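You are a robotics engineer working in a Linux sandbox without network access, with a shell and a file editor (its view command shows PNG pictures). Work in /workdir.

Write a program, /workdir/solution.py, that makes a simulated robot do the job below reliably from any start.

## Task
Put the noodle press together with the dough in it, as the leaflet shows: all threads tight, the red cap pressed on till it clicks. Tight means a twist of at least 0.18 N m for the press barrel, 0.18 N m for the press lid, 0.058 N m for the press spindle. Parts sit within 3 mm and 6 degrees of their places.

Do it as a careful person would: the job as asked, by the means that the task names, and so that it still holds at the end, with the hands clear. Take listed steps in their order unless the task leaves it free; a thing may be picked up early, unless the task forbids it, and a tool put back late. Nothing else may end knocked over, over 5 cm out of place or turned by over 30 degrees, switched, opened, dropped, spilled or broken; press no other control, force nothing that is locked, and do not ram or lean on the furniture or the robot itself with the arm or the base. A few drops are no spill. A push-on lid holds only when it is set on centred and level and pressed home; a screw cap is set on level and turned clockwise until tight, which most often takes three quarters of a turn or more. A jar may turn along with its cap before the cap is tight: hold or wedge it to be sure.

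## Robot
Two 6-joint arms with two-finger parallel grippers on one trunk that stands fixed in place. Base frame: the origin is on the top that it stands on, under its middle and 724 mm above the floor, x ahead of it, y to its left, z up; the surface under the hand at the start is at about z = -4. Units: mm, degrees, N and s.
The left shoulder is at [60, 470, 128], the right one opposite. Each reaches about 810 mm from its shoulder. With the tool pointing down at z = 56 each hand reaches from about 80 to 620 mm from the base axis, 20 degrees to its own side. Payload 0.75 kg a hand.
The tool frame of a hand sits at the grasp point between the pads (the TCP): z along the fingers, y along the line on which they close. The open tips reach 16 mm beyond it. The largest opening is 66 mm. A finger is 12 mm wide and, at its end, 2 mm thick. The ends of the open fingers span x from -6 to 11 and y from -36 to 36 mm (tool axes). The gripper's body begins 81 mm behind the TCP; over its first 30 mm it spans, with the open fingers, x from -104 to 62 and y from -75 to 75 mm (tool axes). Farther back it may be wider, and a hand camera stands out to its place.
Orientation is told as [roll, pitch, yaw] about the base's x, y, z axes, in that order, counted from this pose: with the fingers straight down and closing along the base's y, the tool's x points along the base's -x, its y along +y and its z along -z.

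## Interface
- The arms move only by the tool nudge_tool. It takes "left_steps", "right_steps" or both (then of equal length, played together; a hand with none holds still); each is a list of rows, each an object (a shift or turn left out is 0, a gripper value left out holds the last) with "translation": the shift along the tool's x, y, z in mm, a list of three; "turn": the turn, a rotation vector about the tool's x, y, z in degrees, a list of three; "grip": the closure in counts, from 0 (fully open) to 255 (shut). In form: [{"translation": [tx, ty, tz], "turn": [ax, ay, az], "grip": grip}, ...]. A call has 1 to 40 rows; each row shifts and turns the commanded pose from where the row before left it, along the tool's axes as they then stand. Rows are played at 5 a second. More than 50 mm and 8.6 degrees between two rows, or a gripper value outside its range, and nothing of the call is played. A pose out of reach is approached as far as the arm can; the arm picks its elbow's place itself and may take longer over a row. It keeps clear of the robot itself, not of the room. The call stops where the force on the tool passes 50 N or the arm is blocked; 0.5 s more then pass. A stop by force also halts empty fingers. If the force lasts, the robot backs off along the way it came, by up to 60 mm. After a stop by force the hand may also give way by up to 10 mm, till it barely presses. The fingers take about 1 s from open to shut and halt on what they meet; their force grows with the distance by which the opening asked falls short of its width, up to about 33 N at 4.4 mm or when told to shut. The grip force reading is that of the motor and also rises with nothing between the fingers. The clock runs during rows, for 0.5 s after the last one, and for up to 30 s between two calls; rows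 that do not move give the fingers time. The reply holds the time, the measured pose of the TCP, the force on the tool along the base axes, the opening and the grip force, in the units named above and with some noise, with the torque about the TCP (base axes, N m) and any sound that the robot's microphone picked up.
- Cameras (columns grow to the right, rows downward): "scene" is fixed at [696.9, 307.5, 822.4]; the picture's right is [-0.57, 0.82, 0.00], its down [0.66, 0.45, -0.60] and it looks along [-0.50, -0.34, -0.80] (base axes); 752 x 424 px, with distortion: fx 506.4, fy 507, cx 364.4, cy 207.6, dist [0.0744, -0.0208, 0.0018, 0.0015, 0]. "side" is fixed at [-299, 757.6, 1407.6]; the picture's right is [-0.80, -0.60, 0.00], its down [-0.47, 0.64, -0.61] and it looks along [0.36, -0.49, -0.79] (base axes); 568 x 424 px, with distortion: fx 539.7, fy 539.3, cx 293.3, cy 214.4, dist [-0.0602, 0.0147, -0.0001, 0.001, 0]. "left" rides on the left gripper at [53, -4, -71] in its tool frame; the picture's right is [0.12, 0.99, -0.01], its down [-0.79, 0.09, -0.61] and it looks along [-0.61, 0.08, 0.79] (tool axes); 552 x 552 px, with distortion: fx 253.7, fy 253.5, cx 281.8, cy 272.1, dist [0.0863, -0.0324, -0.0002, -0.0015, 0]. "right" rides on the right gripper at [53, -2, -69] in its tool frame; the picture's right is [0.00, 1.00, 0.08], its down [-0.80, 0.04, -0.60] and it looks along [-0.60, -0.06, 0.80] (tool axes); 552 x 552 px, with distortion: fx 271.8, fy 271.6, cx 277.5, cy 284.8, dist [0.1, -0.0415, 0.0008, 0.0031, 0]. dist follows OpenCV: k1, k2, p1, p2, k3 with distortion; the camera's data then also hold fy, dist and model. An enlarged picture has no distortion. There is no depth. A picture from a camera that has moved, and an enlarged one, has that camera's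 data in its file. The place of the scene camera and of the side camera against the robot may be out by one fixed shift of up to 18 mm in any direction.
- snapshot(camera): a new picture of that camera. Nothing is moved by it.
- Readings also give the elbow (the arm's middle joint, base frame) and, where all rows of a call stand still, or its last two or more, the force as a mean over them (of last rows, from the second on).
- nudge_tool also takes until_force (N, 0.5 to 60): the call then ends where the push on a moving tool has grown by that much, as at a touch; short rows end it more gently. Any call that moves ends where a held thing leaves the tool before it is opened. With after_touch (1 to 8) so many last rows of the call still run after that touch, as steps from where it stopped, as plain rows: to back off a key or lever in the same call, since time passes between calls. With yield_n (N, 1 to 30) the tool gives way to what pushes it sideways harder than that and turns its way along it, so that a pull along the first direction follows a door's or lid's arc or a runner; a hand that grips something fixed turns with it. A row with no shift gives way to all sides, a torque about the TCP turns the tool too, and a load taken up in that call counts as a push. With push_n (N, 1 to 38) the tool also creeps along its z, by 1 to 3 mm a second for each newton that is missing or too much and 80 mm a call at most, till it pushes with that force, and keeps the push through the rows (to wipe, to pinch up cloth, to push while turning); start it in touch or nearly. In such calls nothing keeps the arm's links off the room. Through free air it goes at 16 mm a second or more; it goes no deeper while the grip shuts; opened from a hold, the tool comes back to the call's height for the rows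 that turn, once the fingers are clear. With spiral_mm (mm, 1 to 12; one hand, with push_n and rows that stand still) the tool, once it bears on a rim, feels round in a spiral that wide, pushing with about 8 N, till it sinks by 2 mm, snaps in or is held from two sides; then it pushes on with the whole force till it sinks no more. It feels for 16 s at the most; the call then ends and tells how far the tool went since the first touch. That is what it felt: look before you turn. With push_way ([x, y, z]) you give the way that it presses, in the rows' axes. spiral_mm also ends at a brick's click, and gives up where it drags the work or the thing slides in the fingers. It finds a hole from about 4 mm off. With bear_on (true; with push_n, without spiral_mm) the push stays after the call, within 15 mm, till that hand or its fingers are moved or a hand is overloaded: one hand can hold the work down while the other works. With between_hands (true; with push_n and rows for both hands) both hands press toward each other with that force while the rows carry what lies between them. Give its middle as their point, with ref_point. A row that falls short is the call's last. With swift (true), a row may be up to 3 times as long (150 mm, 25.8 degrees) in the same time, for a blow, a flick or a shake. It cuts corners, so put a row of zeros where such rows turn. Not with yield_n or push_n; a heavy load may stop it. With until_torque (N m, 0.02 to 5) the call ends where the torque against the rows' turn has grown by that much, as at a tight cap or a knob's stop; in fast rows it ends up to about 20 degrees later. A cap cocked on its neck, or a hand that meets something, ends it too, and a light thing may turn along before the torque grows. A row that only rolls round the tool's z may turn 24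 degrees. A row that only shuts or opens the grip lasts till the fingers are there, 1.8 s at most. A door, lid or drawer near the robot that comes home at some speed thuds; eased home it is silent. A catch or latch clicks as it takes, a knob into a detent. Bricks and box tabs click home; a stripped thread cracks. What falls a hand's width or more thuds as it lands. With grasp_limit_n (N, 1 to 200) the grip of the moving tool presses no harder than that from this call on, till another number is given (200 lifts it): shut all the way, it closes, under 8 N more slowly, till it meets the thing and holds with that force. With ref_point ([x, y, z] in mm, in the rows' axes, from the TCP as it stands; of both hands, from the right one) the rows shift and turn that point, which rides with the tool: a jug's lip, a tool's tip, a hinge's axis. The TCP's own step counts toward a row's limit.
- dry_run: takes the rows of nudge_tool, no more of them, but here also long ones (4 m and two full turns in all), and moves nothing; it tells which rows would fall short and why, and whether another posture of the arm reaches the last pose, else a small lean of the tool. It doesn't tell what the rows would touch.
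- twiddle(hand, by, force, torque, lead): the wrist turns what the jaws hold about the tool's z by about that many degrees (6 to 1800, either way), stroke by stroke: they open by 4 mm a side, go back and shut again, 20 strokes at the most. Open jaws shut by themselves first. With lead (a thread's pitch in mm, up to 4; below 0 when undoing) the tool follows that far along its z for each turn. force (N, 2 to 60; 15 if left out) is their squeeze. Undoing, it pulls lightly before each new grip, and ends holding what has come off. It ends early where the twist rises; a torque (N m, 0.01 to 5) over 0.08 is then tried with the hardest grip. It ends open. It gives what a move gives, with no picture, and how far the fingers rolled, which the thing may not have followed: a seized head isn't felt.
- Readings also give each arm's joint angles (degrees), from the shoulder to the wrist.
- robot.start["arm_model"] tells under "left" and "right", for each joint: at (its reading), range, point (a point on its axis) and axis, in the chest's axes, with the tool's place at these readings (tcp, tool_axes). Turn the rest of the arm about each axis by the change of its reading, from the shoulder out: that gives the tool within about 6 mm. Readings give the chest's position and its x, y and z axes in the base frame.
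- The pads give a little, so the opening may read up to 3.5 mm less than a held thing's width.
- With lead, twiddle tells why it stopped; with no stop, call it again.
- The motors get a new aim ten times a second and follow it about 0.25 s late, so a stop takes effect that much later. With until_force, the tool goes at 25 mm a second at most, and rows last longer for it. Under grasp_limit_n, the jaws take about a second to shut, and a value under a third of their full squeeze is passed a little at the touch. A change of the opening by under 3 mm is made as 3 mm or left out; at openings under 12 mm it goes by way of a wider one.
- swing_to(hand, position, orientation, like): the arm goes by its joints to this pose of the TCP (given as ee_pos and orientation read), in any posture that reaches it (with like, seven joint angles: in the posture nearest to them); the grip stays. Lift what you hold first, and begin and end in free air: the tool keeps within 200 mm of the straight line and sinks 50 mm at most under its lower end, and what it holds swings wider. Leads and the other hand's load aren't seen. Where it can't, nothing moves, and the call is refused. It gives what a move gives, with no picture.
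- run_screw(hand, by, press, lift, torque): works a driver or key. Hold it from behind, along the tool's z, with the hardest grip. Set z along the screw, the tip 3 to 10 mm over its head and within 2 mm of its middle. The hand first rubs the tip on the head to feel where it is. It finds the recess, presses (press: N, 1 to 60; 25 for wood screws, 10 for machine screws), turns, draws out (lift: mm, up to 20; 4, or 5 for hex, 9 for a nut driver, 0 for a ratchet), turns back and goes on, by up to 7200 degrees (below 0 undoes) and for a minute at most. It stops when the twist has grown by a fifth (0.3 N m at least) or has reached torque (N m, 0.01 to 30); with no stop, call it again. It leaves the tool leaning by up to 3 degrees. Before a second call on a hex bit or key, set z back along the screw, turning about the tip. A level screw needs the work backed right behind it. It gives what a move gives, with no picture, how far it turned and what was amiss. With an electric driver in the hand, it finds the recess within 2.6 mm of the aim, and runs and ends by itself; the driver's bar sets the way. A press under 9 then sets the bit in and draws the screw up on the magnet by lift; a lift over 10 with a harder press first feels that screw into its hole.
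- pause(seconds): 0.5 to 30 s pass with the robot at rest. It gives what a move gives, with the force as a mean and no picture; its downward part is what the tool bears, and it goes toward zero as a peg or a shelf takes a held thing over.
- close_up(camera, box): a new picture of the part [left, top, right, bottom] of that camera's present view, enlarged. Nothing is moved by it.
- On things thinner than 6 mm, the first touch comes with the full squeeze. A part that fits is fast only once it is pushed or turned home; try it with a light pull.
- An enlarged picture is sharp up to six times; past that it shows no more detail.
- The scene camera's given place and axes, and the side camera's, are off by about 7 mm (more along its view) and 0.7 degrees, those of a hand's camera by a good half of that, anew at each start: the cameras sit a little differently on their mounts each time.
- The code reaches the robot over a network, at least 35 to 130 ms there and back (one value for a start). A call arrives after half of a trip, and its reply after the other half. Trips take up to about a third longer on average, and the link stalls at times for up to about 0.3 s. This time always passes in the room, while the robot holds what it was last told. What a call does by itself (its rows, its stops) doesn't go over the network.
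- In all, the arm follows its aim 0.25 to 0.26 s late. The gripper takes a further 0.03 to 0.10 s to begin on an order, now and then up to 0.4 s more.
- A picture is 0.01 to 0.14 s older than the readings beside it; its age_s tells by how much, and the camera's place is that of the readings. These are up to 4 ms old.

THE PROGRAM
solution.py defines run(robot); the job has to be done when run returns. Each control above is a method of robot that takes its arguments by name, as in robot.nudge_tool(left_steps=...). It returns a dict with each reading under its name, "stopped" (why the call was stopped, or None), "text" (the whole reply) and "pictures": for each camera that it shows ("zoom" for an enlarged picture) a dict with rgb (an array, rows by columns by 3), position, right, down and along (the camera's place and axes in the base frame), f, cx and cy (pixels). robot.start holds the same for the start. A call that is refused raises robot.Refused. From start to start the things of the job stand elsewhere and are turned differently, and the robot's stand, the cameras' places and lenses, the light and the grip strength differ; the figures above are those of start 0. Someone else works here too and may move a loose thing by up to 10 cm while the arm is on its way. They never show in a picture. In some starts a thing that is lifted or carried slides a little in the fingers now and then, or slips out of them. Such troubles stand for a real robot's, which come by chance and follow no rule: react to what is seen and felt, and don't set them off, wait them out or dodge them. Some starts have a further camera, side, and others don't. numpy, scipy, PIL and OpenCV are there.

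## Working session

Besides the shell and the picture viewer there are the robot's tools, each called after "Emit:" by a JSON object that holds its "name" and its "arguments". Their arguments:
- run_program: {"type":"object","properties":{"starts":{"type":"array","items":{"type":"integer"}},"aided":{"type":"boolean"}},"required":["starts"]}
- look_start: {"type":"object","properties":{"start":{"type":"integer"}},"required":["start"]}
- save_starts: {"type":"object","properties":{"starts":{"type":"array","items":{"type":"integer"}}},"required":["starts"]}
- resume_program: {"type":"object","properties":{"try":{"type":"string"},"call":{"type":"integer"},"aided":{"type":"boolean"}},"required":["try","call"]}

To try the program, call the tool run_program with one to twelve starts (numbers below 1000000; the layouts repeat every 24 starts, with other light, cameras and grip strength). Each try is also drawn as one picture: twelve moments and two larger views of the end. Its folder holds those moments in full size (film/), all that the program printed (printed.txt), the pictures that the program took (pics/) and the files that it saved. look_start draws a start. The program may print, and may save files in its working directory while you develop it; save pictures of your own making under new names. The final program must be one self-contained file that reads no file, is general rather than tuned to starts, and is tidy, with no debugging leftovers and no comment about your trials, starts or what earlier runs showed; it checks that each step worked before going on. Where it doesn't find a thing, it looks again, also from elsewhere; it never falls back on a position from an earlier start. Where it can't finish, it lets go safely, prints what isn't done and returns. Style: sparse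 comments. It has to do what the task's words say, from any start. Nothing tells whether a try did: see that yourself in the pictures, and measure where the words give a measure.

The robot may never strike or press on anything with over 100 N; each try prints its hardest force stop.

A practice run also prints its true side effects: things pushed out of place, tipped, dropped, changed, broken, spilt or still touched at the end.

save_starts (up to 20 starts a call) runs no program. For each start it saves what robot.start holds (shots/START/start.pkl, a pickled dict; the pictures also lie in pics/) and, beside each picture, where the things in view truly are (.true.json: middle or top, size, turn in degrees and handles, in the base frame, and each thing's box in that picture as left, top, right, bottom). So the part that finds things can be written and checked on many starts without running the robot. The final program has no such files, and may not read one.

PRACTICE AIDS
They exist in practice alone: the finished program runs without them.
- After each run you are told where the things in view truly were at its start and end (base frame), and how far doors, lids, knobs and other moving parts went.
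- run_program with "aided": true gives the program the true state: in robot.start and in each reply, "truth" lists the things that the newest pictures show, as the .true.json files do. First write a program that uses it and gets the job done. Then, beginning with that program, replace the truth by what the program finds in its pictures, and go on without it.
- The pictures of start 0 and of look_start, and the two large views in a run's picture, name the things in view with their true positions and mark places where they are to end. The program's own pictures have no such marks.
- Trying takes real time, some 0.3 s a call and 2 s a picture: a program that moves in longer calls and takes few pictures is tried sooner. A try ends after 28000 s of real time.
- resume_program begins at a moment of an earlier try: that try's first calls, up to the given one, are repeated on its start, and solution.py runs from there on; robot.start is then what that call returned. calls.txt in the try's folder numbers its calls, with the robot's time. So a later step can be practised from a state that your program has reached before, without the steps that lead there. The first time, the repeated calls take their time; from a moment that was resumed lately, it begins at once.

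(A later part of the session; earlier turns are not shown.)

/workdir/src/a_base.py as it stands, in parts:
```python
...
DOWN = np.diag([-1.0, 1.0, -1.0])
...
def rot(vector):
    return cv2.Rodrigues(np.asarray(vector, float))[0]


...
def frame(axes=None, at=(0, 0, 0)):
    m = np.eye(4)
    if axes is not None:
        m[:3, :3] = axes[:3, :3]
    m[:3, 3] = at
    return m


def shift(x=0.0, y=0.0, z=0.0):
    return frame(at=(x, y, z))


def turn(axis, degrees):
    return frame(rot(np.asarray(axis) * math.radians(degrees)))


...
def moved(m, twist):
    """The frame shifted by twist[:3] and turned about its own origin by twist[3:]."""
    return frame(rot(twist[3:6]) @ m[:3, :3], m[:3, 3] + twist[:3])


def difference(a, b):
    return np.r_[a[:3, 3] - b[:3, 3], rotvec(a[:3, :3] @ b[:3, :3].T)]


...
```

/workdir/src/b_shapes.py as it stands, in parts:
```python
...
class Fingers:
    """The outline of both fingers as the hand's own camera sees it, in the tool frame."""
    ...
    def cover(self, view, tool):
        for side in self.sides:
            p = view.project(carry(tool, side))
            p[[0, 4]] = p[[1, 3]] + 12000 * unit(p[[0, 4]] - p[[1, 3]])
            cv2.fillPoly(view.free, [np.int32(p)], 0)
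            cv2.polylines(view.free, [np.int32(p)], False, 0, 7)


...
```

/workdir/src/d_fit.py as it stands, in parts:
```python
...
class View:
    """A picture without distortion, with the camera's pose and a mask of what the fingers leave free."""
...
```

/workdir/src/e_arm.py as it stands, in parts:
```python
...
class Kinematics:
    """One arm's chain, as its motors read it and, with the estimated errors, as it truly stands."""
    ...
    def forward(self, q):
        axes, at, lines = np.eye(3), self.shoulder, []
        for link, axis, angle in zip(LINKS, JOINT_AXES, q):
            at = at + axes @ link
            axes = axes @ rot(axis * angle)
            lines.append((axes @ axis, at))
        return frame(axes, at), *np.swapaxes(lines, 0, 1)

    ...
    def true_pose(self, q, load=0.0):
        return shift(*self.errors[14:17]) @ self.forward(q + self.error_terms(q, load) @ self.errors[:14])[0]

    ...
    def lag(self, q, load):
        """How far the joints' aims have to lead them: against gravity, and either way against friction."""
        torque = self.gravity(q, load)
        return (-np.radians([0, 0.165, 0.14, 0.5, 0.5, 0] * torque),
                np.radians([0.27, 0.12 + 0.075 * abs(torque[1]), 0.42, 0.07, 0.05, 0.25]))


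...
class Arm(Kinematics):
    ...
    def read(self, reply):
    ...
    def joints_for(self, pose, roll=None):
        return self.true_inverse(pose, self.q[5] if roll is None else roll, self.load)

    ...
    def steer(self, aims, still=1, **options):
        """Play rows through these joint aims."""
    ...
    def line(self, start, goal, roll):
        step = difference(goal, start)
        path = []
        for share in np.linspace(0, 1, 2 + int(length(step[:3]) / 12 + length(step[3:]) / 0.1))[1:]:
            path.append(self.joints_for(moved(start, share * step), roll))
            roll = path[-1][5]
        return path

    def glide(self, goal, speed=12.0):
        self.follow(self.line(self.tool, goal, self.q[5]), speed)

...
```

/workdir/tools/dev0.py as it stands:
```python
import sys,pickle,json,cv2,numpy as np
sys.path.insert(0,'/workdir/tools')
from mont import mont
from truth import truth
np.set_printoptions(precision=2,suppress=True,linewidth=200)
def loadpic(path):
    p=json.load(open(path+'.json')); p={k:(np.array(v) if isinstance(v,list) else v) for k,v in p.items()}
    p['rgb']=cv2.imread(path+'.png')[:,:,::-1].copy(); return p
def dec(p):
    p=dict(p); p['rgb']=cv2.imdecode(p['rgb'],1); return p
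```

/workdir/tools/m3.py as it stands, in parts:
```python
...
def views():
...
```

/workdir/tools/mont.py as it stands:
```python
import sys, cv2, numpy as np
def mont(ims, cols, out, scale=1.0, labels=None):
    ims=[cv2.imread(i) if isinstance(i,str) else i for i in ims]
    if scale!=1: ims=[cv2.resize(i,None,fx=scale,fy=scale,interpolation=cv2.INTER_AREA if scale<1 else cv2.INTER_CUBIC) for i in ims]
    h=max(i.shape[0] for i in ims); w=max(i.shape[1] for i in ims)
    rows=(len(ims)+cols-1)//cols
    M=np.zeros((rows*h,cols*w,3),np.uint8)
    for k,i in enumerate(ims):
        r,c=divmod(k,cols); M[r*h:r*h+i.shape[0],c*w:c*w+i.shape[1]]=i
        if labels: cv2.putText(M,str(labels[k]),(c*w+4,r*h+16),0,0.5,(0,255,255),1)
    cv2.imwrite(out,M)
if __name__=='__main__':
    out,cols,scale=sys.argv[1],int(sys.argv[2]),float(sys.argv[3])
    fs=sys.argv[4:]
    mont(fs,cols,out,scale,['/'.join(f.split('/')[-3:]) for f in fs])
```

Emit:
{"name": "run_program", "arguments": {"starts": [0,9,14], "aided": true}}

```text
start 0: the program ran to its end; ended at 303 s after 124 calls; force stops 0; side effects: none; picture: runs/007_start0/film.png
truly, at the start (base frame, mm): noodle press stand middle [399.0, -136.0, 42.0], turned -6.0 degrees; brass noodle die middle [240.0, -102.0, 12.0], turned -10.0 degrees; noodle dough middle [354.0, 313.0, 30.0], turned -97.0 degrees; white piston middle [220.0, 215.0, 19.0], turned -142.0 degrees; black cross handle middle [345.0, -275.0, 21.0], turned 83.0 degrees; press barrel middle [319.0, 236.0, 34.0], turned -105.0 degrees; press lid middle [379.0, 137.0, 21.0], turned -150.0 degrees; press spindle middle [454.0, -255.0, 50.0], turned 60.0 degrees; red end cap middle [273.0, -237.0, 14.0], turned -34.0 degrees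; beech board middle [360.0, -31.0, 12.0], turned -86.0 degrees; noodle press leaflet middle [632.0, -47.0, 128.0], turned -87.0 degrees
truly, at the end (base frame, mm): noodle press stand middle [399.0, -136.0, 42.0], turned -6.0 degrees; brass noodle die middle [240.0, -102.0, 12.0], turned -10.0 degrees; noodle dough middle [354.0, 313.0, 30.0], turned -97.0 degrees; white piston middle [220.0, 215.0, 19.0], turned -142.0 degrees; black cross handle middle [345.0, -275.0, 21.0], turned 83.0 degrees; press barrel middle [319.0, 236.0, 34.0], turned -105.0 degrees; press lid middle [379.0, 137.0, 21.0], turned -150.0 degrees; press spindle middle [454.0, -255.0, 50.0], turned 60.0 degrees; red end cap middle [273.0, -237.0, 14.0], turned -34.0 degrees; napkin middle [628.0, 441.0, 16.0], its own corners [[594.0, 322.0, 5.0], [624.0, 403.0, -4.0], [655.0, 533.0, -4.0], [579.0, 412.0, 21.0]], 17% lying open

start 9: the program ran to its end; ended at 301 s after 135 calls; force stops 0; side effects: none; picture: runs/007_start9/film.png
truly, at the start (base frame, mm): noodle press stand middle [397.0, -45.0, 46.0], turned -43.0 degrees; brass noodle die middle [202.0, 263.0, 15.0], turned -21.0 degrees; noodle dough middle [397.0, 318.0, 34.0], turned 41.0 degrees; white piston middle [202.0, 98.0, 23.0], turned 48.0 degrees; black cross handle middle [301.0, -297.0, 24.0], turned 89.0 degrees; press barrel middle [331.0, 239.0, 38.0], turned 65.0 degrees; press lid middle [435.0, -215.0, 25.0], turned -151.0 degrees; press spindle middle [445.0, -285.0, 54.0], turned 91.0 degrees; red end cap middle [220.0, -252.0, 18.0], turned -74.0 degrees; beech board middle [342.0, -54.0, 15.0], turned -86.0 degrees; noodle press leaflet middle [621.0, -53.0, 132.0],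 turned -88.0 degrees
truly, at the end (base frame, mm): noodle press stand middle [397.0, -45.0, 46.0], turned -43.0 degrees; brass noodle die middle [202.0, 263.0, 15.0], turned -21.0 degrees; noodle dough middle [397.0, 318.0, 34.0], turned 41.0 degrees; white piston middle [202.0, 98.0, 23.0], turned 48.0 degrees; black cross handle middle [301.0, -297.0, 24.0], turned 89.0 degrees; press barrel middle [331.0, 239.0, 38.0], turned 65.0 degrees; press lid middle [435.0, -215.0, 25.0], turned -151.0 degrees; press spindle middle [445.0, -285.0, 54.0], turned 91.0 degrees; red end cap middle [220.0, -252.0, 18.0], turned -74.0 degrees; napkin middle [643.0, 412.0, 20.0], its own corners [[605.0, 294.0, 8.0], [638.0, 375.0, -1.0], [674.0, 504.0, -1.0], [593.0, 385.0, 25.0]], 17% lying open; beech board middle [342.0, -54.0, 15.0], turned -86.0 degrees

start 14: the program crashed; ended at 240 s after 93 calls; force stops 0; side effects: none; picture: runs/007_start14/film.png
truly, at the start (base frame, mm): noodle press stand middle [341.0, 41.0, 39.0], turned 28.0 degrees; brass noodle die middle [215.0, 39.0, 10.0], turned 170.0 degrees; noodle dough middle [278.0, 199.0, 28.0], turned -135.0 degrees; white piston middle [228.0, 212.0, 17.0], turned 116.0 degrees; black cross handle middle [295.0, -263.0, 19.0], turned 94.0 degrees; press barrel middle [389.0, 251.0, 32.0], turned 3.0 degrees; press lid middle [311.0, -157.0, 19.0], turned -35.0 degrees; press spindle middle [386.0, -262.0, 47.0], turned 34.0 degrees; red end cap middle [187.0, -169.0, 12.0], turned 62.0 degrees; beech board middle [324.0, -28.0, 10.0], turned -91.0 degrees; noodle press leaflet middle [593.0, -38.0, 126.0], turned -90.0 degrees
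truly, at the end (base frame, mm): noodle press stand middle [341.0, 41.0, 39.0], turned 28.0 degrees; brass noodle die middle [215.0, 39.0, 10.0], turned 170.0 degrees; noodle dough middle [278.0, 199.0, 28.0], turned -135.0 degrees; white piston middle [228.0, 212.0, 17.0], turned 116.0 degrees; black cross handle middle [295.0, -263.0, 19.0], turned 94.0 degrees; press barrel middle [389.0, 251.0, 32.0], turned 3.0 degrees; press lid middle [311.0, -157.0, 19.0], turned -35.0 degrees; press spindle middle [386.0, -262.0, 47.0], turned 34.0 degrees; red end cap middle [187.0, -169.0, 12.0], turned 62.0 degrees; beech board middle [324.0, -28.0, 10.0], turned -91.0 degrees; napkin middle [634.0, 425.0, 15.0], its own corners [[591.0, 309.0, 3.0], [628.0, 388.0, -6.0], [669.0, 516.0, -6.0], [583.0, 401.0, 20.0]], 17% lying open
Traceback (most recent call last):
  File "solution.py", line 707, in run
    a.follow([*np.linspace(a.q,q1,4),*np.linspace(q1,q2,12),*np.linspace(q2,q,4)],35,still=2)
    ~~~~~~~~^^^^^^^^^^^^^^^^^^^^^^^^^^^^^^^^^^^^^^^^^^^^^^^^^^^^^^^^^^^^^^^^^^^^^^^^^^^^^^^^^
  File "solution.py", line 520, in follow
    self.steer(aims, **options)
    ~~~~~~~~~~^^^^^^^^^^^^^^^^^
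  File "solution.py", line 502, in steer
    raise Trouble(f"the {self.name} arm was stopped: {self.reply['stopped']}")
<run_path>.Trouble: the right arm was stopped: stopped in row 31 (right hand): the arm was blocked (upper arm on something outside); the commanded pose is now the measured one
```

```bash
cd /workdir; cat runs/007_start0/log.txt; cat runs/007_start9/log.txt; tail -5 runs/007_start14/calls.txt | cut -c1-400; cat runs/007_start14/log.txt | tail -30
```

```text
settle 1.8/-7.6 0.2/0.4 0.5/1.8
settle 2.1/-7.5 0.8/1.4 0.8/-4.2
settle 2.3/-8.5 0.8/-0.8 1.2/1.3
settle 4.2/-12.7 1.3/0.2 0.7/-3.5
settle 1.6/-10.1 2.6/-3.1 1.4/-0.3
noodle press stand 0.78 [-5.77 11.6  -0.34] [3.17 1.02] 0.9517 6.18
noodle press stand 0.78 [ 1.44 -8.44 -1.03] [-0.1   0.17] 0.944 8.43
noodle press stand 0.81 [ 1.8  -7.51  0.6 ] [ 0.4  -0.25] 0.9471 6.9
noodle press stand 0.79 [ 0.72 -7.22 -0.01] [ 0.04 -0.27] 0.9485 5.9
noodle press stand 0.7 [-0.01 -7.01 -1.89] [0.13 0.23] 0.9491 5.32
noodle press stand 0.74 [ 0.48 -6.4  -1.86] [0.1  0.14] 0.9488 5.77
noodle press stand 0.77 [ 0.57 -6.63 -1.35] [ 0.03 -0.15] 0.9484 5.35
noodle press stand 0.78 [ 0.45 -6.78 -1.3 ] [-0.1  -0.08] 0.9484 5.48
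settle 4.1/-8.2 1.3/-0.5 1.2/-0.7
settle 1.6/-7.4 0.8/0.1 1.0/0.1
[0. 0. 0. 0. 0. 0. 0. 0. 0. 0. 0. 0. 0. 0. 0. 0. 0. 0. 0. 0. 0. 0. 0.]
[-0.    0.31 -0.08 -0.71  0.57  0.8   0.46 -0.29  0.04 -0.25 -0.37  0.37 -0.13  0.47 -0.    0.    0.06 -0.62 -0.22 -0.03 -0.69  0.98  0.12]
[1.63 0.19 1.55 0.4  1.7  1.64 0.62 0.55]
settle 3.3/-5.9 0.6/0.6 1.1/0.7
settle 1.5/-8.8 1.1/0.4 1.7/1.1
settle 2.4/-10.0 1.8/-0.1 2.7/2.3
settle 1.5/-10.2 0.3/-0.2 1.9/0.4
settle 3.0/-11.9 1.5/-4.2 2.1/4.7
noodle press stand 0.73 [ 5.02  7.53 -0.45] [ 0.51 -2.22] 0.9542 6.8
noodle press stand 0.79 [-9.51  3.98 -3.91] [-0.23 -0.09] 0.9635 4.8
noodle press stand 0.78 [-8.15  5.69 -4.4 ] [0.08 0.01] 0.9631 6.16
noodle press stand 0.72 [-6.45  4.99 -1.79] [0.29 0.  ] 0.9642 8.85
noodle press stand 0.67 [-7.21  1.55 -2.2 ] [-0.01 -0.29] 0.9617 9.28
noodle press stand 0.76 [-9.38  4.02 -0.21] [-0.02 -0.02] 0.9604 9.97
noodle press stand 0.72 [-8.17  3.04 -0.45] [ 0.04 -0.35] 0.9624 8.52
noodle press stand 0.74 [-8.73  3.76 -1.17] [-0.12 -0.  ] 0.9623 8.75
settle 2.6/-5.0 0.9/-0.1 0.7/-0.0
settle 2.0/-8.5 1.4/0.1 0.7/-1.7
settle 1.6/-7.7 0.9/0.6 1.0/-2.4
[0. 0. 0. 0. 0. 0. 0. 0. 0. 0. 0. 0. 0. 0. 0. 0. 0. 0. 0. 0. 0. 0. 0.]
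[ 0.    0.09 -0.4   0.3   0.86  0.43  0.95 -0.29 -0.34 -0.25 -0.58  0.27 -0.21  0.56 -0.    0.   -0.07 -0.51  0.7   0.02 -0.64  0.72 -0.22]
[5.15 4.02 1.5  2.23 6.87 2.42 4.34 0.7 ]
89 221.6 s close_up
90 230.2 s nudge_tool
91 232.5 s nudge_tool
92 232.6 s close_up
93 239.5 s nudge_tool
settle 0.3/-12.1 0.9/-2.2 0.9/2.4
noodle press stand 0.74 [ 0.6   5.22 -5.7 ] [0.54 0.46] 0.9489 5.5
noodle press stand 0.77 [-0.41  1.26  0.99] [-0.51  0.1 ] 0.9315 6.77
noodle press stand 0.79 [2.97 2.44 2.39] [ 0.44 -0.03] 0.9311 6.7
noodle press stand 0.77 [2.69 0.38 1.73] [-0.03 -0.17] 0.9304 6.45
noodle press stand 0.71 [1.66 0.25 1.  ] [ 0.17 -0.02] 0.9294 6.13
noodle press stand 0.75 [2.88 0.53 1.19] [-0.19  0.09] 0.93 5.99
noodle press stand 0.77 [2.37 0.71 0.99] [0.1  0.02] 0.9305 5.62
noodle press stand 0.75 [2.88 0.49 0.27] [-0.15  0.1 ] 0.9305 5.6
settle 2.5/-7.7 1.4/-0.1 0.7/0.9
settle 2.5/-5.6 0.7/-0.0 1.6/0.3
settle 2.0/-8.8 0.6/-0.1 1.1/-0.2
settle 2.4/-7.0 0.4/1.3 0.3/-2.3
```

View /workdir/runs/007_start14/film.png

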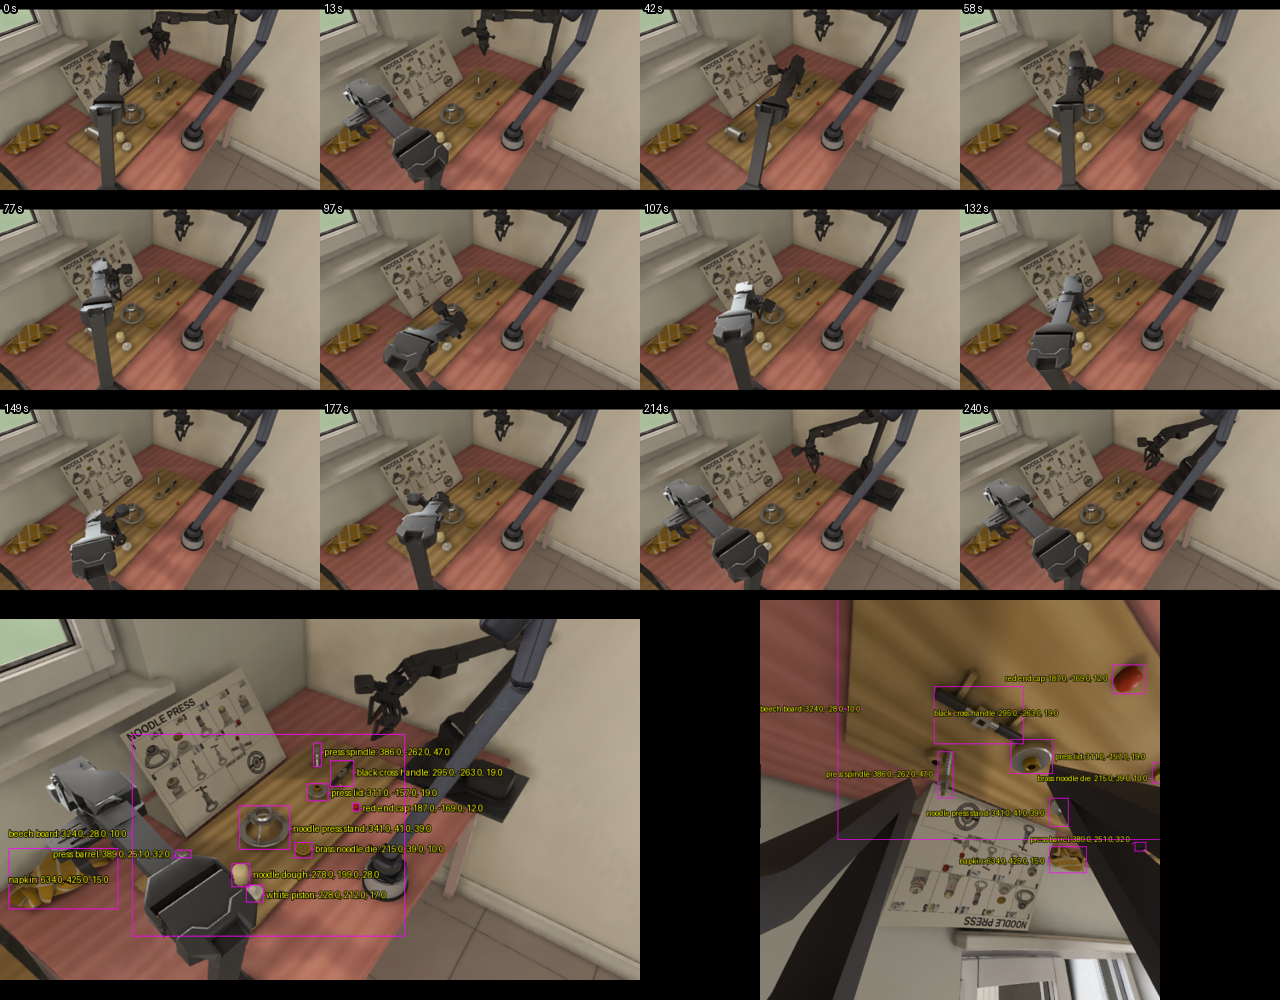

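```bash
cd /workdir && ls runs/007_start14 runs/007_start14/film; ls runs/007_start14/pics | tail -5; cat runs/007_start14/printed.txt | head; cat > solution.py <<'E'
def run(robot):
    r=robot.pause(seconds=0.5)
    print(r['text'])
E
```

```text
runs/007_start14:
calls.txt
film
film.png
log.txt
pics
printed.txt
solution.py

runs/007_start14/film:
00_0s.png
01_13s.png
02_42s.png
03_58s.png
04_77s.png
05_97s.png
06_107s.png
07_132s.png
08_149s.png
09_177s.png
10_214s.png
11_240s.png
111_zoom.png
113_zoom.json
113_zoom.png
117_zoom.json
117_zoom.png
Traceback (most recent call last):
  File "solution.py", line 707, in run
    a.follow([*np.linspace(a.q,q1,4),*np.linspace(q1,q2,12),*np.linspace(q2,q,4)],35,still=2)
    ~~~~~~~~^^^^^^^^^^^^^^^^^^^^^^^^^^^^^^^^^^^^^^^^^^^^^^^^^^^^^^^^^^^^^^^^^^^^^^^^^^^^^^^^^
  File "solution.py", line 520, in follow
    self.steer(aims, **options)
```

Emit:
{"name": "resume_program", "arguments": {"try": "007_start14", "call": 93, "aided": true}}

```text
start 14: the program ran to its end; ended at 241 s after 1 calls; force stops 0; side effects: none; picture: runs/008_start14/film.png
truly, at the start (base frame, mm): noodle press stand middle [341.0, 41.0, 39.0], turned 28.0 degrees; brass noodle die middle [215.0, 39.0, 10.0], turned 170.0 degrees; noodle dough middle [278.0, 199.0, 28.0], turned -135.0 degrees; white piston middle [228.0, 212.0, 17.0], turned 116.0 degrees; black cross handle middle [295.0, -263.0, 19.0], turned 94.0 degrees; press barrel middle [389.0, 251.0, 32.0], turned 3.0 degrees; press lid middle [311.0, -157.0, 19.0], turned -35.0 degrees; press spindle middle [386.0, -262.0, 47.0], turned 34.0 degrees; red end cap middle [187.0, -169.0, 12.0], turned 62.0 degrees; beech board middle [324.0, -28.0, 10.0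], turned -91.0 degrees; noodle press leaflet middle [593.0, -38.0, 126.0], turned -90.0 degrees
truly, at the end (base frame, mm): noodle press stand middle [341.0, 41.0, 39.0], turned 28.0 degrees; brass noodle die middle [215.0, 39.0, 10.0], turned 170.0 degrees; noodle dough middle [278.0, 199.0, 28.0], turned -135.0 degrees; white piston middle [228.0, 212.0, 17.0], turned 116.0 degrees; black cross handle middle [295.0, -263.0, 19.0], turned 94.0 degrees; press barrel middle [389.0, 251.0, 32.0], turned 3.0 degrees; press lid middle [311.0, -157.0, 19.0], turned -35.0 degrees; press spindle middle [386.0, -262.0, 47.0], turned 34.0 degrees; red end cap middle [187.0, -169.0, 12.0], turned 62.0 degrees; beech board middle [324.0, -28.0, 10.0], turned -91.0 degrees; napkin middle [634.0, 425.0, 15.0], its own corners [[591.0, 309.0, 3.0], [628.0, 388.0, -6.0], [669.0, 516.0, -6.0], [583.0, 401.0, 20.0]], 17% lying open
t: 240.6
left_ee_pos: [333.6, 423.6, 262.1]
left_orientation: [-1.1, -1.0, -10.1]
left_contact_force: [-1.5, -0.1, -1.4]
left_mean force: [-2.12, 0.62, -1.56]
left_moment: [-0.01, -0.09, -0.08]
left_finger_gap: 65.9
left_gripper_force: 0.1
left_joint angles: [8.8, -15.8, 0.0, 100.3, 1.1, 94.6, -1.2]
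left_elbow: [35.9, 473.9, 432.9]
right_ee_pos: [231.8, -297.0, 184.2]
right_orientation: [-7.0, -26.9, 38.5]
right_contact_force: [0.4, 1.8, 2.0]
right_mean force: [1.76, 1.46, 2.27]
right_moment: [-0.06, 0.01, -0.1]
right_finger_gap: 65.7
right_gripper_force: 0.2
right_joint angles: [57.6, -37.6, 0.0, 135.4, -17.6, 60.0, 26.7]
right_elbow: [-12.9, -585.2, 402.0]
the right upper arm leant on something, up to 14 N
chest position: [-0.1, -0.0, 128.0]
chest axes: [[1.0, 0.0, 0.0], [0.0, 1.0, 0.0], [0.0, 0.0, 1.0]]
hardest press of base, trunk or arm so far: 58 N
stops so far: 1
```

```bash
cd /workdir
cat src/x2.py; ls runs/005_start2
```

```text
import pickle
def ori2R(o): return Rotation.from_euler('xyz',o,degrees=True).as_matrix()@DOWN
def R2ori(R): return Rotation.from_matrix(R[:3,:3]@DOWN).as_euler('xyz',degrees=True)
def fk(q,sg):
    m=shift(60,470*sg,128.0); F=[]
    for a,d,x in zip((-sg*Z,Y,Y,-sg*Z,Y,-sg*Z),((0,0,0),(0,0,0),(59.55,0,300),(0,0,200),(0,0,100),(0,0,104.8)),q):
        m=m@frame(rot(a*x),d);F.append((m[:3,:3]@a,m[:3,3]))
    return m@shift(z=94.92),F
def run(robot):
    log=[];rng=np.random.default_rng(1)
    for h,sg in (('left',1),('right',-1)):
        for q0 in ([50,20,60,0,100,0],[35,-10,105,5,85,60],[55,33,50,-5,97,-60],[20,5,95,0,60,20]):
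            qc=np.radians(q0); m=fk(qc,sg)[0]
            r=robot.swing_to(hand=h,position=m[:3,3].tolist(),orientation=R2ori(m).tolist()); log.append((h,qc,r,'s'))
            d=np.ones(6)
            for i in range(36):
                if i%9==0: d=-d if i%18 else rng.choice([-1,1],6)
                qc=qc+np.radians(d*[.15,.3,.25,.2,.2,.3]*(3 if i%9==8 else 1)); n=fk(qc,sg)[0]; e=inv(m)@n; m=n
                r=robot.nudge_tool(**{h+'_steps':[{'translation':e[:3,3].tolist(),'turn':np.degrees(rotvec(e)).tolist()},{},{}]}); log.append((h,qc,r,'n'))
    s=dict(robot.start); s.pop('pictures')
    pickle.dump((s,log),open('log.pkl','wb'))
calls.txt
film
film.png
log.pkl
pics
printed.txt
solution.py
```

```bash
cd /workdir && cat > src/x4.py <<'E'

import pickle
def run(robot):
    log=[];rng=np.random.default_rng(1)
    a=Arm(robot,'right')
    def rec(tag,want): log.append((tag,want.copy(),a.aim.copy(),a.q.copy(),a.reply['t'],a.reply.get('right_mean force',a.reply['right_contact_force'])))
    q=np.radians([35,0,90,0,90,0]); m=a.forward(q)[0]
    a.read(robot.swing_to(hand='right',position=m[:3,3].tolist(),orientation=Rotation.from_matrix(m[:3,:3]@DOWN).as_euler('xyz',degrees=True).tolist())); a.aim=q; rec('swing',q)
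    for r,z,w in((430,150,45),(330,140,30),(450,250,55)):
        m=shift(*(a.shoulder[:2]+r*turn(Z,w)[:2,0]),z)@turn(Z,w+20)@frame(DOWN); want=a.joints_for(m,0); sag,F=a.lag(want,0)
        for rep in range(2):
            for speed in(30,10,3):
                a.glide(shift(z=40)@m,20); a.glide(m,speed); rec(f'down{speed}',want)
            a.glide(shift(z=-20)@m,20); a.glide(m,5); rec('up5',want)
        for rep in range(3):
            for nm,amps in(('d1',[2,-1.7,1.4,-1.2,1,-.8,.6,-.4,0]),('d2',np.repeat([1.6,-1.35,1.15,-1,.85,-.7,.55,-.4,0],2))):
                a.glide(shift(*rng.normal(0,8,3))@m,20); s=rng.choice([-1,1],6)
                a.steer([want+sag+k*F*s for k in [0,*amps]]); rec(nm,want)
        for k in [*np.arange(0,2.01,.125),*np.arange(2,-2.01,-.125),*np.arange(-2,.01,.125)]:
            a.steer([want+sag+k*F],still=0); rec('ramp',want)
        for k in rng.uniform(-2,2,30):
            a.steer([want+sag+k*F],still=0); rec('step',want)
        a.read(robot.pause(seconds=3)); rec('pause',want)
    pickle.dump(log,open('log.pkl','wb'))
E
cat src/[a-f]_*.py src/x4.py > solution.py
```

```text
(no output)
```

Emit:
{"name": "run_program", "arguments": {"starts": [1,5], "aided": true}}

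```text
start 1: the program ran to its end; ended at 438 s after 379 calls; force stops 0; side effects: none; picture: runs/009_start1/film.png
truly, at the start (base frame, mm): noodle press stand middle [402.0, -17.0, 38.0], turned -30.0 degrees; brass noodle die middle [271.0, 133.0, 8.0], turned 33.0 degrees; noodle dough middle [326.0, -157.0, 27.0], turned 34.0 degrees; white piston middle [240.0, 238.0, 16.0], turned 157.0 degrees; black cross handle middle [328.0, -301.0, 17.0], turned -85.0 degrees; press barrel middle [400.0, 196.0, 31.0], turned 72.0 degrees; press lid middle [500.0, -319.0, 18.0], turned 106.0 degrees; press spindle middle [443.0, -331.0, 46.0], turned -158.0 degrees; red end cap middle [287.0, -26.0, 11.0], turned 147.0 degrees; beech board middle [346.0, -62.0, 8.0], turned -85.0 degrees; noodle press leaflet middle [633.0, -38.0, 125.0], turned -83.0 degrees
truly, at the end (base frame, mm): noodle press stand middle [402.0, -17.0, 38.0], turned -30.0 degrees; brass noodle die middle [271.0, 133.0, 8.0], turned 33.0 degrees; noodle dough middle [326.0, -157.0, 27.0], turned 34.0 degrees; white piston middle [240.0, 238.0, 16.0], turned 157.0 degrees; black cross handle middle [328.0, -301.0, 17.0], turned -85.0 degrees; press barrel middle [400.0, 196.0, 31.0], turned 72.0 degrees; press lid middle [500.0, -319.0, 18.0], turned 106.0 degrees; press spindle middle [443.0, -331.0, 46.0], turned -158.0 degrees; red end cap middle [287.0, -26.0, 11.0], turned 147.0 degrees; beech board middle [346.0, -62.0, 8.0], turned -85.0 degrees; noodle press leaflet middle [633.0, -38.0, 125.0], turned -83.0 degrees

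start 5: the program ran to its end; ended at 421 s after 379 calls; force stops 0; side effects: none; picture: runs/009_start5/film.png
truly, at the start (base frame, mm): noodle press stand middle [393.0, 1.0, 40.0], turned -79.0 degrees; brass noodle die middle [214.0, -124.0, 9.0], turned 89.0 degrees; noodle dough middle [416.0, 345.0, 28.0], turned 125.0 degrees; white piston middle [259.0, 249.0, 17.0], turned -70.0 degrees; black cross handle middle [302.0, -246.0, 18.0], turned 94.0 degrees; press barrel middle [378.0, 143.0, 32.0], turned -2.0 degrees; press lid middle [392.0, -120.0, 19.0], turned -51.0 degrees; press spindle middle [452.0, -257.0, 48.0], turned -107.0 degrees; red end cap middle [212.0, 135.0, 12.0], turned 149.0 degrees; beech board middle [360.0, -8.0, 9.0], turned -92.0 degrees; noodle press leaflet middle [631.0, -40.0, 126.0], turned -92.0 degrees; napkin middle [676.0, 433.0, 14.0], its own corners [[630.0, 318.0, 3.0], [668.0, 396.0, -6.0], [713.0, 522.0, -6.0], [624.0, 410.0, 19.0]], 17% lying open
truly, at the end (base frame, mm): noodle press stand middle [393.0, 1.0, 40.0], turned -79.0 degrees; brass noodle die middle [214.0, -124.0, 9.0], turned 89.0 degrees; noodle dough middle [416.0, 345.0, 28.0], turned 125.0 degrees; white piston middle [259.0, 249.0, 17.0], turned -70.0 degrees; black cross handle middle [302.0, -246.0, 18.0], turned 94.0 degrees; press barrel middle [378.0, 143.0, 32.0], turned -2.0 degrees; press lid middle [392.0, -120.0, 19.0], turned -51.0 degrees; press spindle middle [452.0, -257.0, 48.0], turned -107.0 degrees; red end cap middle [212.0, 135.0, 12.0], turned 149.0 degrees; beech board middle [360.0, -8.0, 9.0], turned -92.0 degrees; noodle press leaflet middle [631.0, -40.0, 126.0], turned -92.0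 degrees; napkin middle [676.0, 433.0, 14.0], its own corners [[630.0, 318.0, 3.0], [668.0, 396.0, -6.0], [713.0, 522.0, -6.0], [624.0, 410.0, 19.0]], 17% lying open
```

```bash
cd /workdir/tools && python -c "import matplotlib; print(matplotlib.__version__)"; cat > plot.py <<'E'
import numpy as np,cv2
COL=[(200,0,0),(0,0,220),(0,150,0),(0,150,200),(160,0,160),(90,90,90),(200,160,0)]
def plot(series,title='',size=(330,250),lines=True):
    im=np.full((size[1],size[0],3),255,np.uint8)
    xs=np.concatenate([np.asarray(s[0],float) for s in series]); ys=np.concatenate([np.asarray(s[1],float) for s in series])
    x0,x1,y0,y1=xs.min(),xs.max()+1e-9,ys.min(),ys.max()+1e-9
    tp=lambda x,y:(int(40+(x-x0)/(x1-x0)*(size[0]-50)),int(size[1]-20-(y-y0)/(y1-y0)*(size[1]-40)))
    def ticks(a,b):
        st=10**np.floor(np.log10((b-a)/3)); st*=[1,2,2,2,5,5,5,5,5,10][int((b-a)/3/st)-1]
        return np.arange(np.ceil(a/st),b/st)*st
    for t in ticks(x0,x1): cv2.line(im,tp(t,y0),tp(t,y1),(225,)*3); cv2.putText(im,'%g'%round(t,4),(tp(t,y0)[0]-10,size[1]-5),0,.35,(0,0,0))
    for t in ticks(y0,y1): cv2.line(im,tp(x0,t),tp(x1,t),(225,)*3); cv2.putText(im,'%g'%round(t,4),(0,tp(x0,t)[1]+4),0,.35,(0,0,0))
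    for k,s in enumerate(series):
        p=[tp(x,y) for x,y in zip(s[0],s[1])]
        if (s[2] if len(s)>2 else lines): cv2.polylines(im,[np.array(p)],False,COL[k%7],1,cv2.LINE_AA)
        for u in p: cv2.circle(im,u,2,COL[k%7],-1)
    cv2.putText(im,title,(45,14),0,.45,(0,0,0)); return im
E
cat > t2.py <<'E'
from dev1 import *
from plot import plot
from mont import mont
np.set_printoptions(precision=2,suppress=True,linewidth=200)
K=Kinematics(np.array([60,-470,128.])); ims=[]
for s in(1,5):
    log=pickle.load(open(f'/workdir/runs/009_start{s}/log.pkl','rb'))[1:]
    n=len(log)//3
    for g in range(3):
        L=log[g*n:(g+1)*n]; want=L[0][1]; sag,F=K.lag(want,0)
        print(s,g,np.degrees(sag),np.degrees(F))
        for tag in('down30','down10','down3','up5','d1','d2'):
            e=np.array([np.degrees(l[3]-want) for l in L if l[0]==tag]); d=np.array([difference(K.forward(l[3])[0],K.forward(want)[0])[:3]@rot(Z*want[0]) for l in L if l[0]==tag])
            print('  ',tag,e.mean(0),d.mean(0),d.std(0))
        if g<2:
          for j in(0,1,2,4):
            ims.append(plot([([np.degrees(l[2]-want-sag)[j] for l in L if l[0]==t],[np.degrees(l[3]-want)[j] for l in L if l[0]==t],t=='ramp') for t in('ramp','step')],f's{s} g{g} j{j}'))
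mont(ims,4,'/workdir/v/a.png')
E
python t2.py
```

```text
1 0 [-0.   -1.01 -0.48  0.01 -0.03 -0.  ] [0.27 0.58 0.42 0.07 0.05 0.25]
   down30 [-0.03 -0.19 -0.01  0.04  0.04  0.02] [-0.18 -0.13  1.49] [0.58 0.67 0.19]
   down10 [-0.02 -0.03 -0.26  0.12  0.35 -0.15] [-0.07  0.25  1.58] [0.28 0.96 0.31]
   down3 [-0.02 -0.23  0.11 -0.14  0.03  0.2 ] [-0.65 -0.62  1.2 ] [0.23 0.57 0.03]
   up5 [-0.01  0.05  0.26  0.   -0.21  0.1 ] [-0.38 -0.09 -1.72] [0.04 0.33 0.16]
   d1 [ 0.16 -0.13  0.05 -0.05  0.07 -0.07] [-0.51  1.04  0.75] [1.24 0.82 1.  ]
   d2 [-0.05 -0.02 -0.   -0.02  0.1  -0.1 ] [-0.35 -0.42  0.16] [0.26 0.31 0.4 ]
1 1 [-0.   -0.69 -0.47  0.01 -0.03 -0.  ] [0.27 0.43 0.42 0.07 0.05 0.25]
   down30 [ 0.14 -0.31  0.17 -0.04 -0.11 -0.03] [-0.56  0.65  0.92] [0.35 0.42 0.24]
   down10 [ 0.08 -0.11 -0.13 -0.02  0.22  0.03] [-0.12  0.4   1.33] [0.32 0.48 0.77]
   down3 [ 0.05 -0.06 -0.13 -0.04  0.12 -0.05] [0.22 0.16 1.03] [0.14 0.39 0.05]
   up5 [ 0.01  0.08 -0.07 -0.02  0.04 -0.03] [ 0.24  0.   -0.08] [0.15 0.1  0.22]
   d1 [ 0.09 -0.13 -0.03 -0.04  0.19 -0.06] [-0.52  0.4   0.92] [0.21 0.22 0.49]
   d2 [ 0.08  0.07 -0.24 -0.05  0.36  0.01] [-0.05  0.31  0.8 ] [0.54 0.19 0.96]
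1 2 [-0.   -1.07 -0.48  0.01 -0.03 -0.  ] [0.27 0.61 0.42 0.07 0.05 0.25]
   down30 [-0.61  0.27 -3.94 -0.09  3.72  0.07] [-3.32 -5.04 17.96] [0.78 0.51 0.07]
   down10 [-0.65  0.1  -3.63 -0.1   3.5   0.06] [-3.65 -5.37 17.74] [0.57 0.29 0.55]
   down3 [-0.71  0.52 -4.28  0.01  4.03 -0.02] [-3.06 -5.55 17.77] [0.21 0.78 0.47]
   up5 [-0.72 -0.11 -3.78  0.01  3.65  0.16] [-4.34 -5.58 20.09] [0.14 0.36 0.16]
   d1 [-1.14  1.57 -6.77  0.18  6.18  0.16] [-2.96 -8.33 22.02] [0.17 2.44 4.1 ]
   d2 [-1.56  2.18 -8.6   0.19  7.93  0.21] [ -3.93 -11.51  26.48] [0.54 2.3  1.99]
5 0 [-0.   -1.01 -0.48  0.01 -0.03 -0.  ] [0.27 0.58 0.42 0.07 0.05 0.25]
   down30 [-0.06 -0.02 -0.11 -0.08  0.1  -0.03] [ 0.1  -0.69  0.68] [0.6  0.02 0.44]
   down10 [-0.01 -0.1  -0.17 -0.14  0.08 -0.08] [ 0.42 -0.54  1.61] [0.25 0.04 0.5 ]
   down3 [-0.01  0.04 -0.23 -0.04  0.2  -0.17] [ 0.32 -0.23  0.87] [0.34 0.21 0.15]
   up5 [-0.02  0.41 -0.18 -0.01  0.26 -0.1 ] [ 0.03 -0.16 -2.18] [0.23 0.03 0.  ]
   d1 [ 0.07 -0.14  0.18 -0.02 -0.07  0.  ] [-0.59  0.46  0.12] [0.99 0.78 0.79]
   d2 [-0.07  0.05  0.14  0.01  0.09  0.01] [-0.91 -0.48 -1.04] [0.5  0.99 0.26]
5 1 [-0.   -0.69 -0.47  0.01 -0.03 -0.  ] [0.27 0.43 0.42 0.07 0.05 0.25]
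   down30 [ 0.17  0.09 -0.25  0.01  0.16  0.07] [0.71 0.98 0.73] [0.09 0.05 0.17]
   down10 [ 0.16  0.04 -0.14 -0.01  0.16  0.07] [0.2  0.9  0.52] [0.4  0.02 0.54]
   down3 [ 0.18 -0.05  0.05  0.   -0.07  0.01] [-0.03  1.04  0.05] [0.49 0.06 0.4 ]
   up5 [ 0.19  0.06  0.36 -0.01 -0.22 -0.02] [-1.03  1.05 -2.1 ] [0.05 0.02 0.09]
   d1 [ 0.17 -0.02  0.19 -0.01 -0.23  0.08] [-0.13  0.94 -0.81] [0.57 0.51 0.71]
   d2 [ 0.01  0.1   0.06  0.    0.   -0.05] [-0.31  0.05 -0.91] [0.64 0.29 0.38]
5 2 [-0.   -1.07 -0.48  0.01 -0.03 -0.  ] [0.27 0.61 0.42 0.07 0.05 0.25]
   down30 [-0.14  0.23 -0.2   0.01 -0.01  0.01] [ 1.02 -1.03 -0.79] [0.16 0.11 0.21]
   down10 [-0.11  0.1   0.13  0.21 -0.25  0.06] [ 0.76 -0.18 -1.45] [0.36 0.45 0.45]
   down3 [-0.13  0.15 -0.17  0.17 -0.04 -0.05] [ 0.88 -0.4  -0.3 ] [0.74 0.18 0.69]
   up5 [-0.14  0.03 -0.18  0.04  0.03 -0.09] [ 0.4  -0.93  0.68] [0.16 0.3  0.41]
   d1 [ 0.08  0.54 -0.55  0.07  0.3   0.04] [ 1.46  0.89 -1.42] [1.17 0.26 0.25]
   d2 [-0.03  0.21 -0.39  0.08  0.02  0.08] [1.33 0.05 0.38] [0.31 0.55 0.56]Traceback (most recent call last):
  File "<string>", line 1, in <module>
    import matplotlib; print(matplotlib.__version__)
    ^^^^^^^^^^^^^^^^^
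ModuleNotFoundError: No module named 'matplotlib'
```

View /workdir/v/a.png

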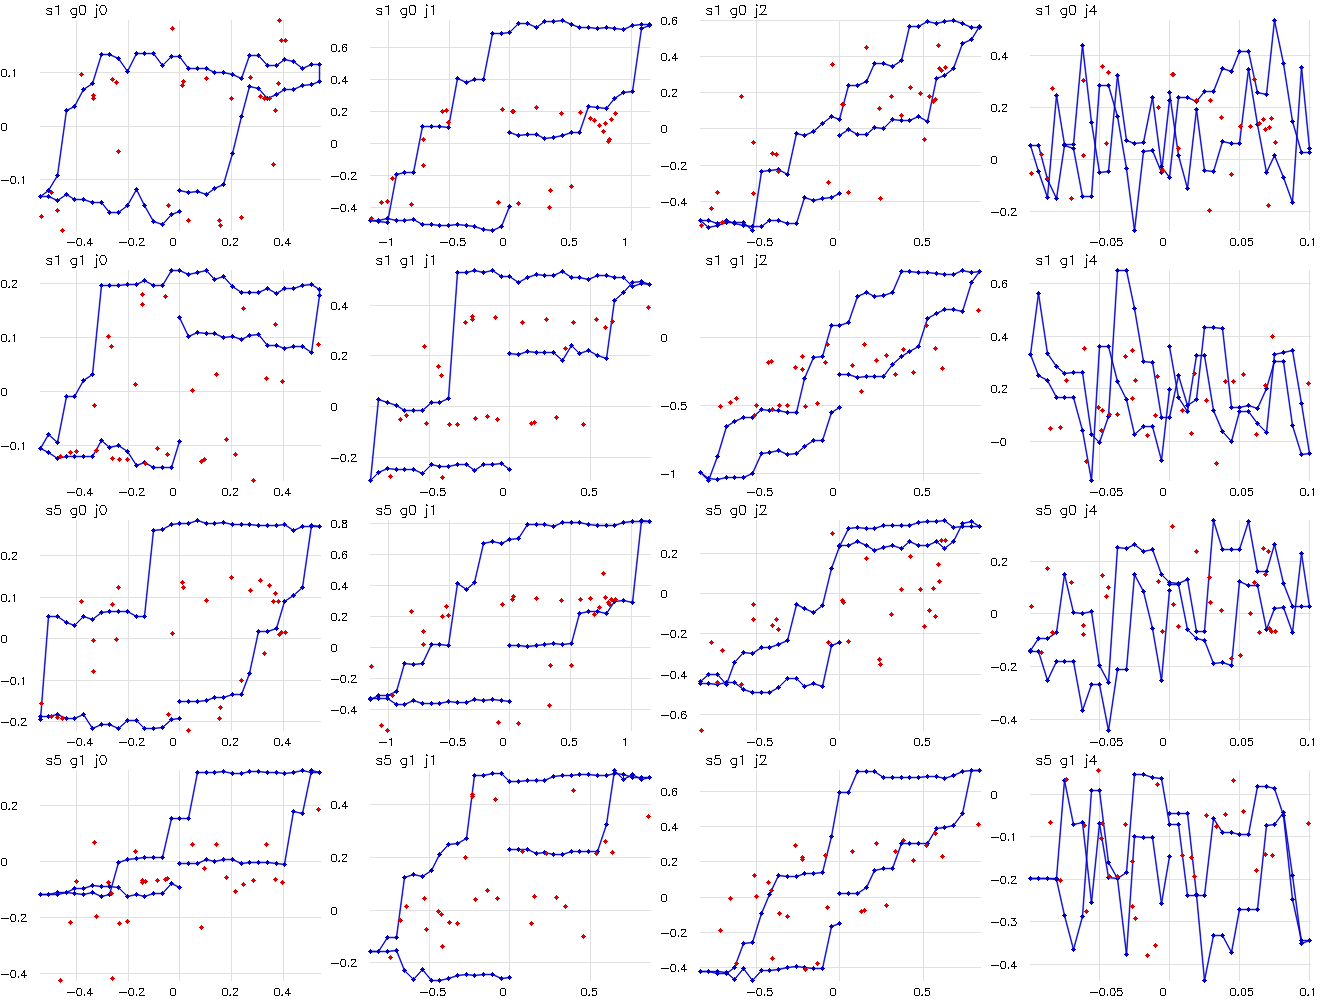

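```bash
cd /workdir/tools
cat > t3.py <<'E'
from dev1 import *
from mont import mont
import sys
def views(s,name):
    out,cal,scale,board=pickle.load(open(f'/workdir/runs/007_start{s}/views.pkl','rb')); V=[]
    for o in out:
        if name not in o['name']: continue
        K=Kinematics(np.array([60,470. if o['h']=='left' else -470,128])); K.errors,mount=cal[o['h']]
        tool=K.true_pose(o['q']); v=View(cv2.imdecode(o['png'],1),o['f'],o['c'],tool@moved(mount,K.errors[17:])); Fingers(66).cover(v,tool); v.o=o; V.append(v)
    return V
if __name__=='__main__':
    for nm in('die','dough','piston','handle','barrel','lid','spindle','cap'): print(nm,[len(views(s,nm)) for s in(0,9)])
    mont([((v.rgb[::-1,::-1,::-1]/255)**.7*255).astype(np.uint8) for nm in sys.argv[2:] for v in views(int(sys.argv[1]),nm)[:8]],4,'/workdir/v/a.jpg',.7)
E
python t3.py 9 handle spindle
```

```text
die [4, 4]
dough [8, 8]
piston [4, 8]
handle [4, 4]
barrel [8, 8]
lid [8, 2]
spindle [0, 8]
cap [0, 0]
```

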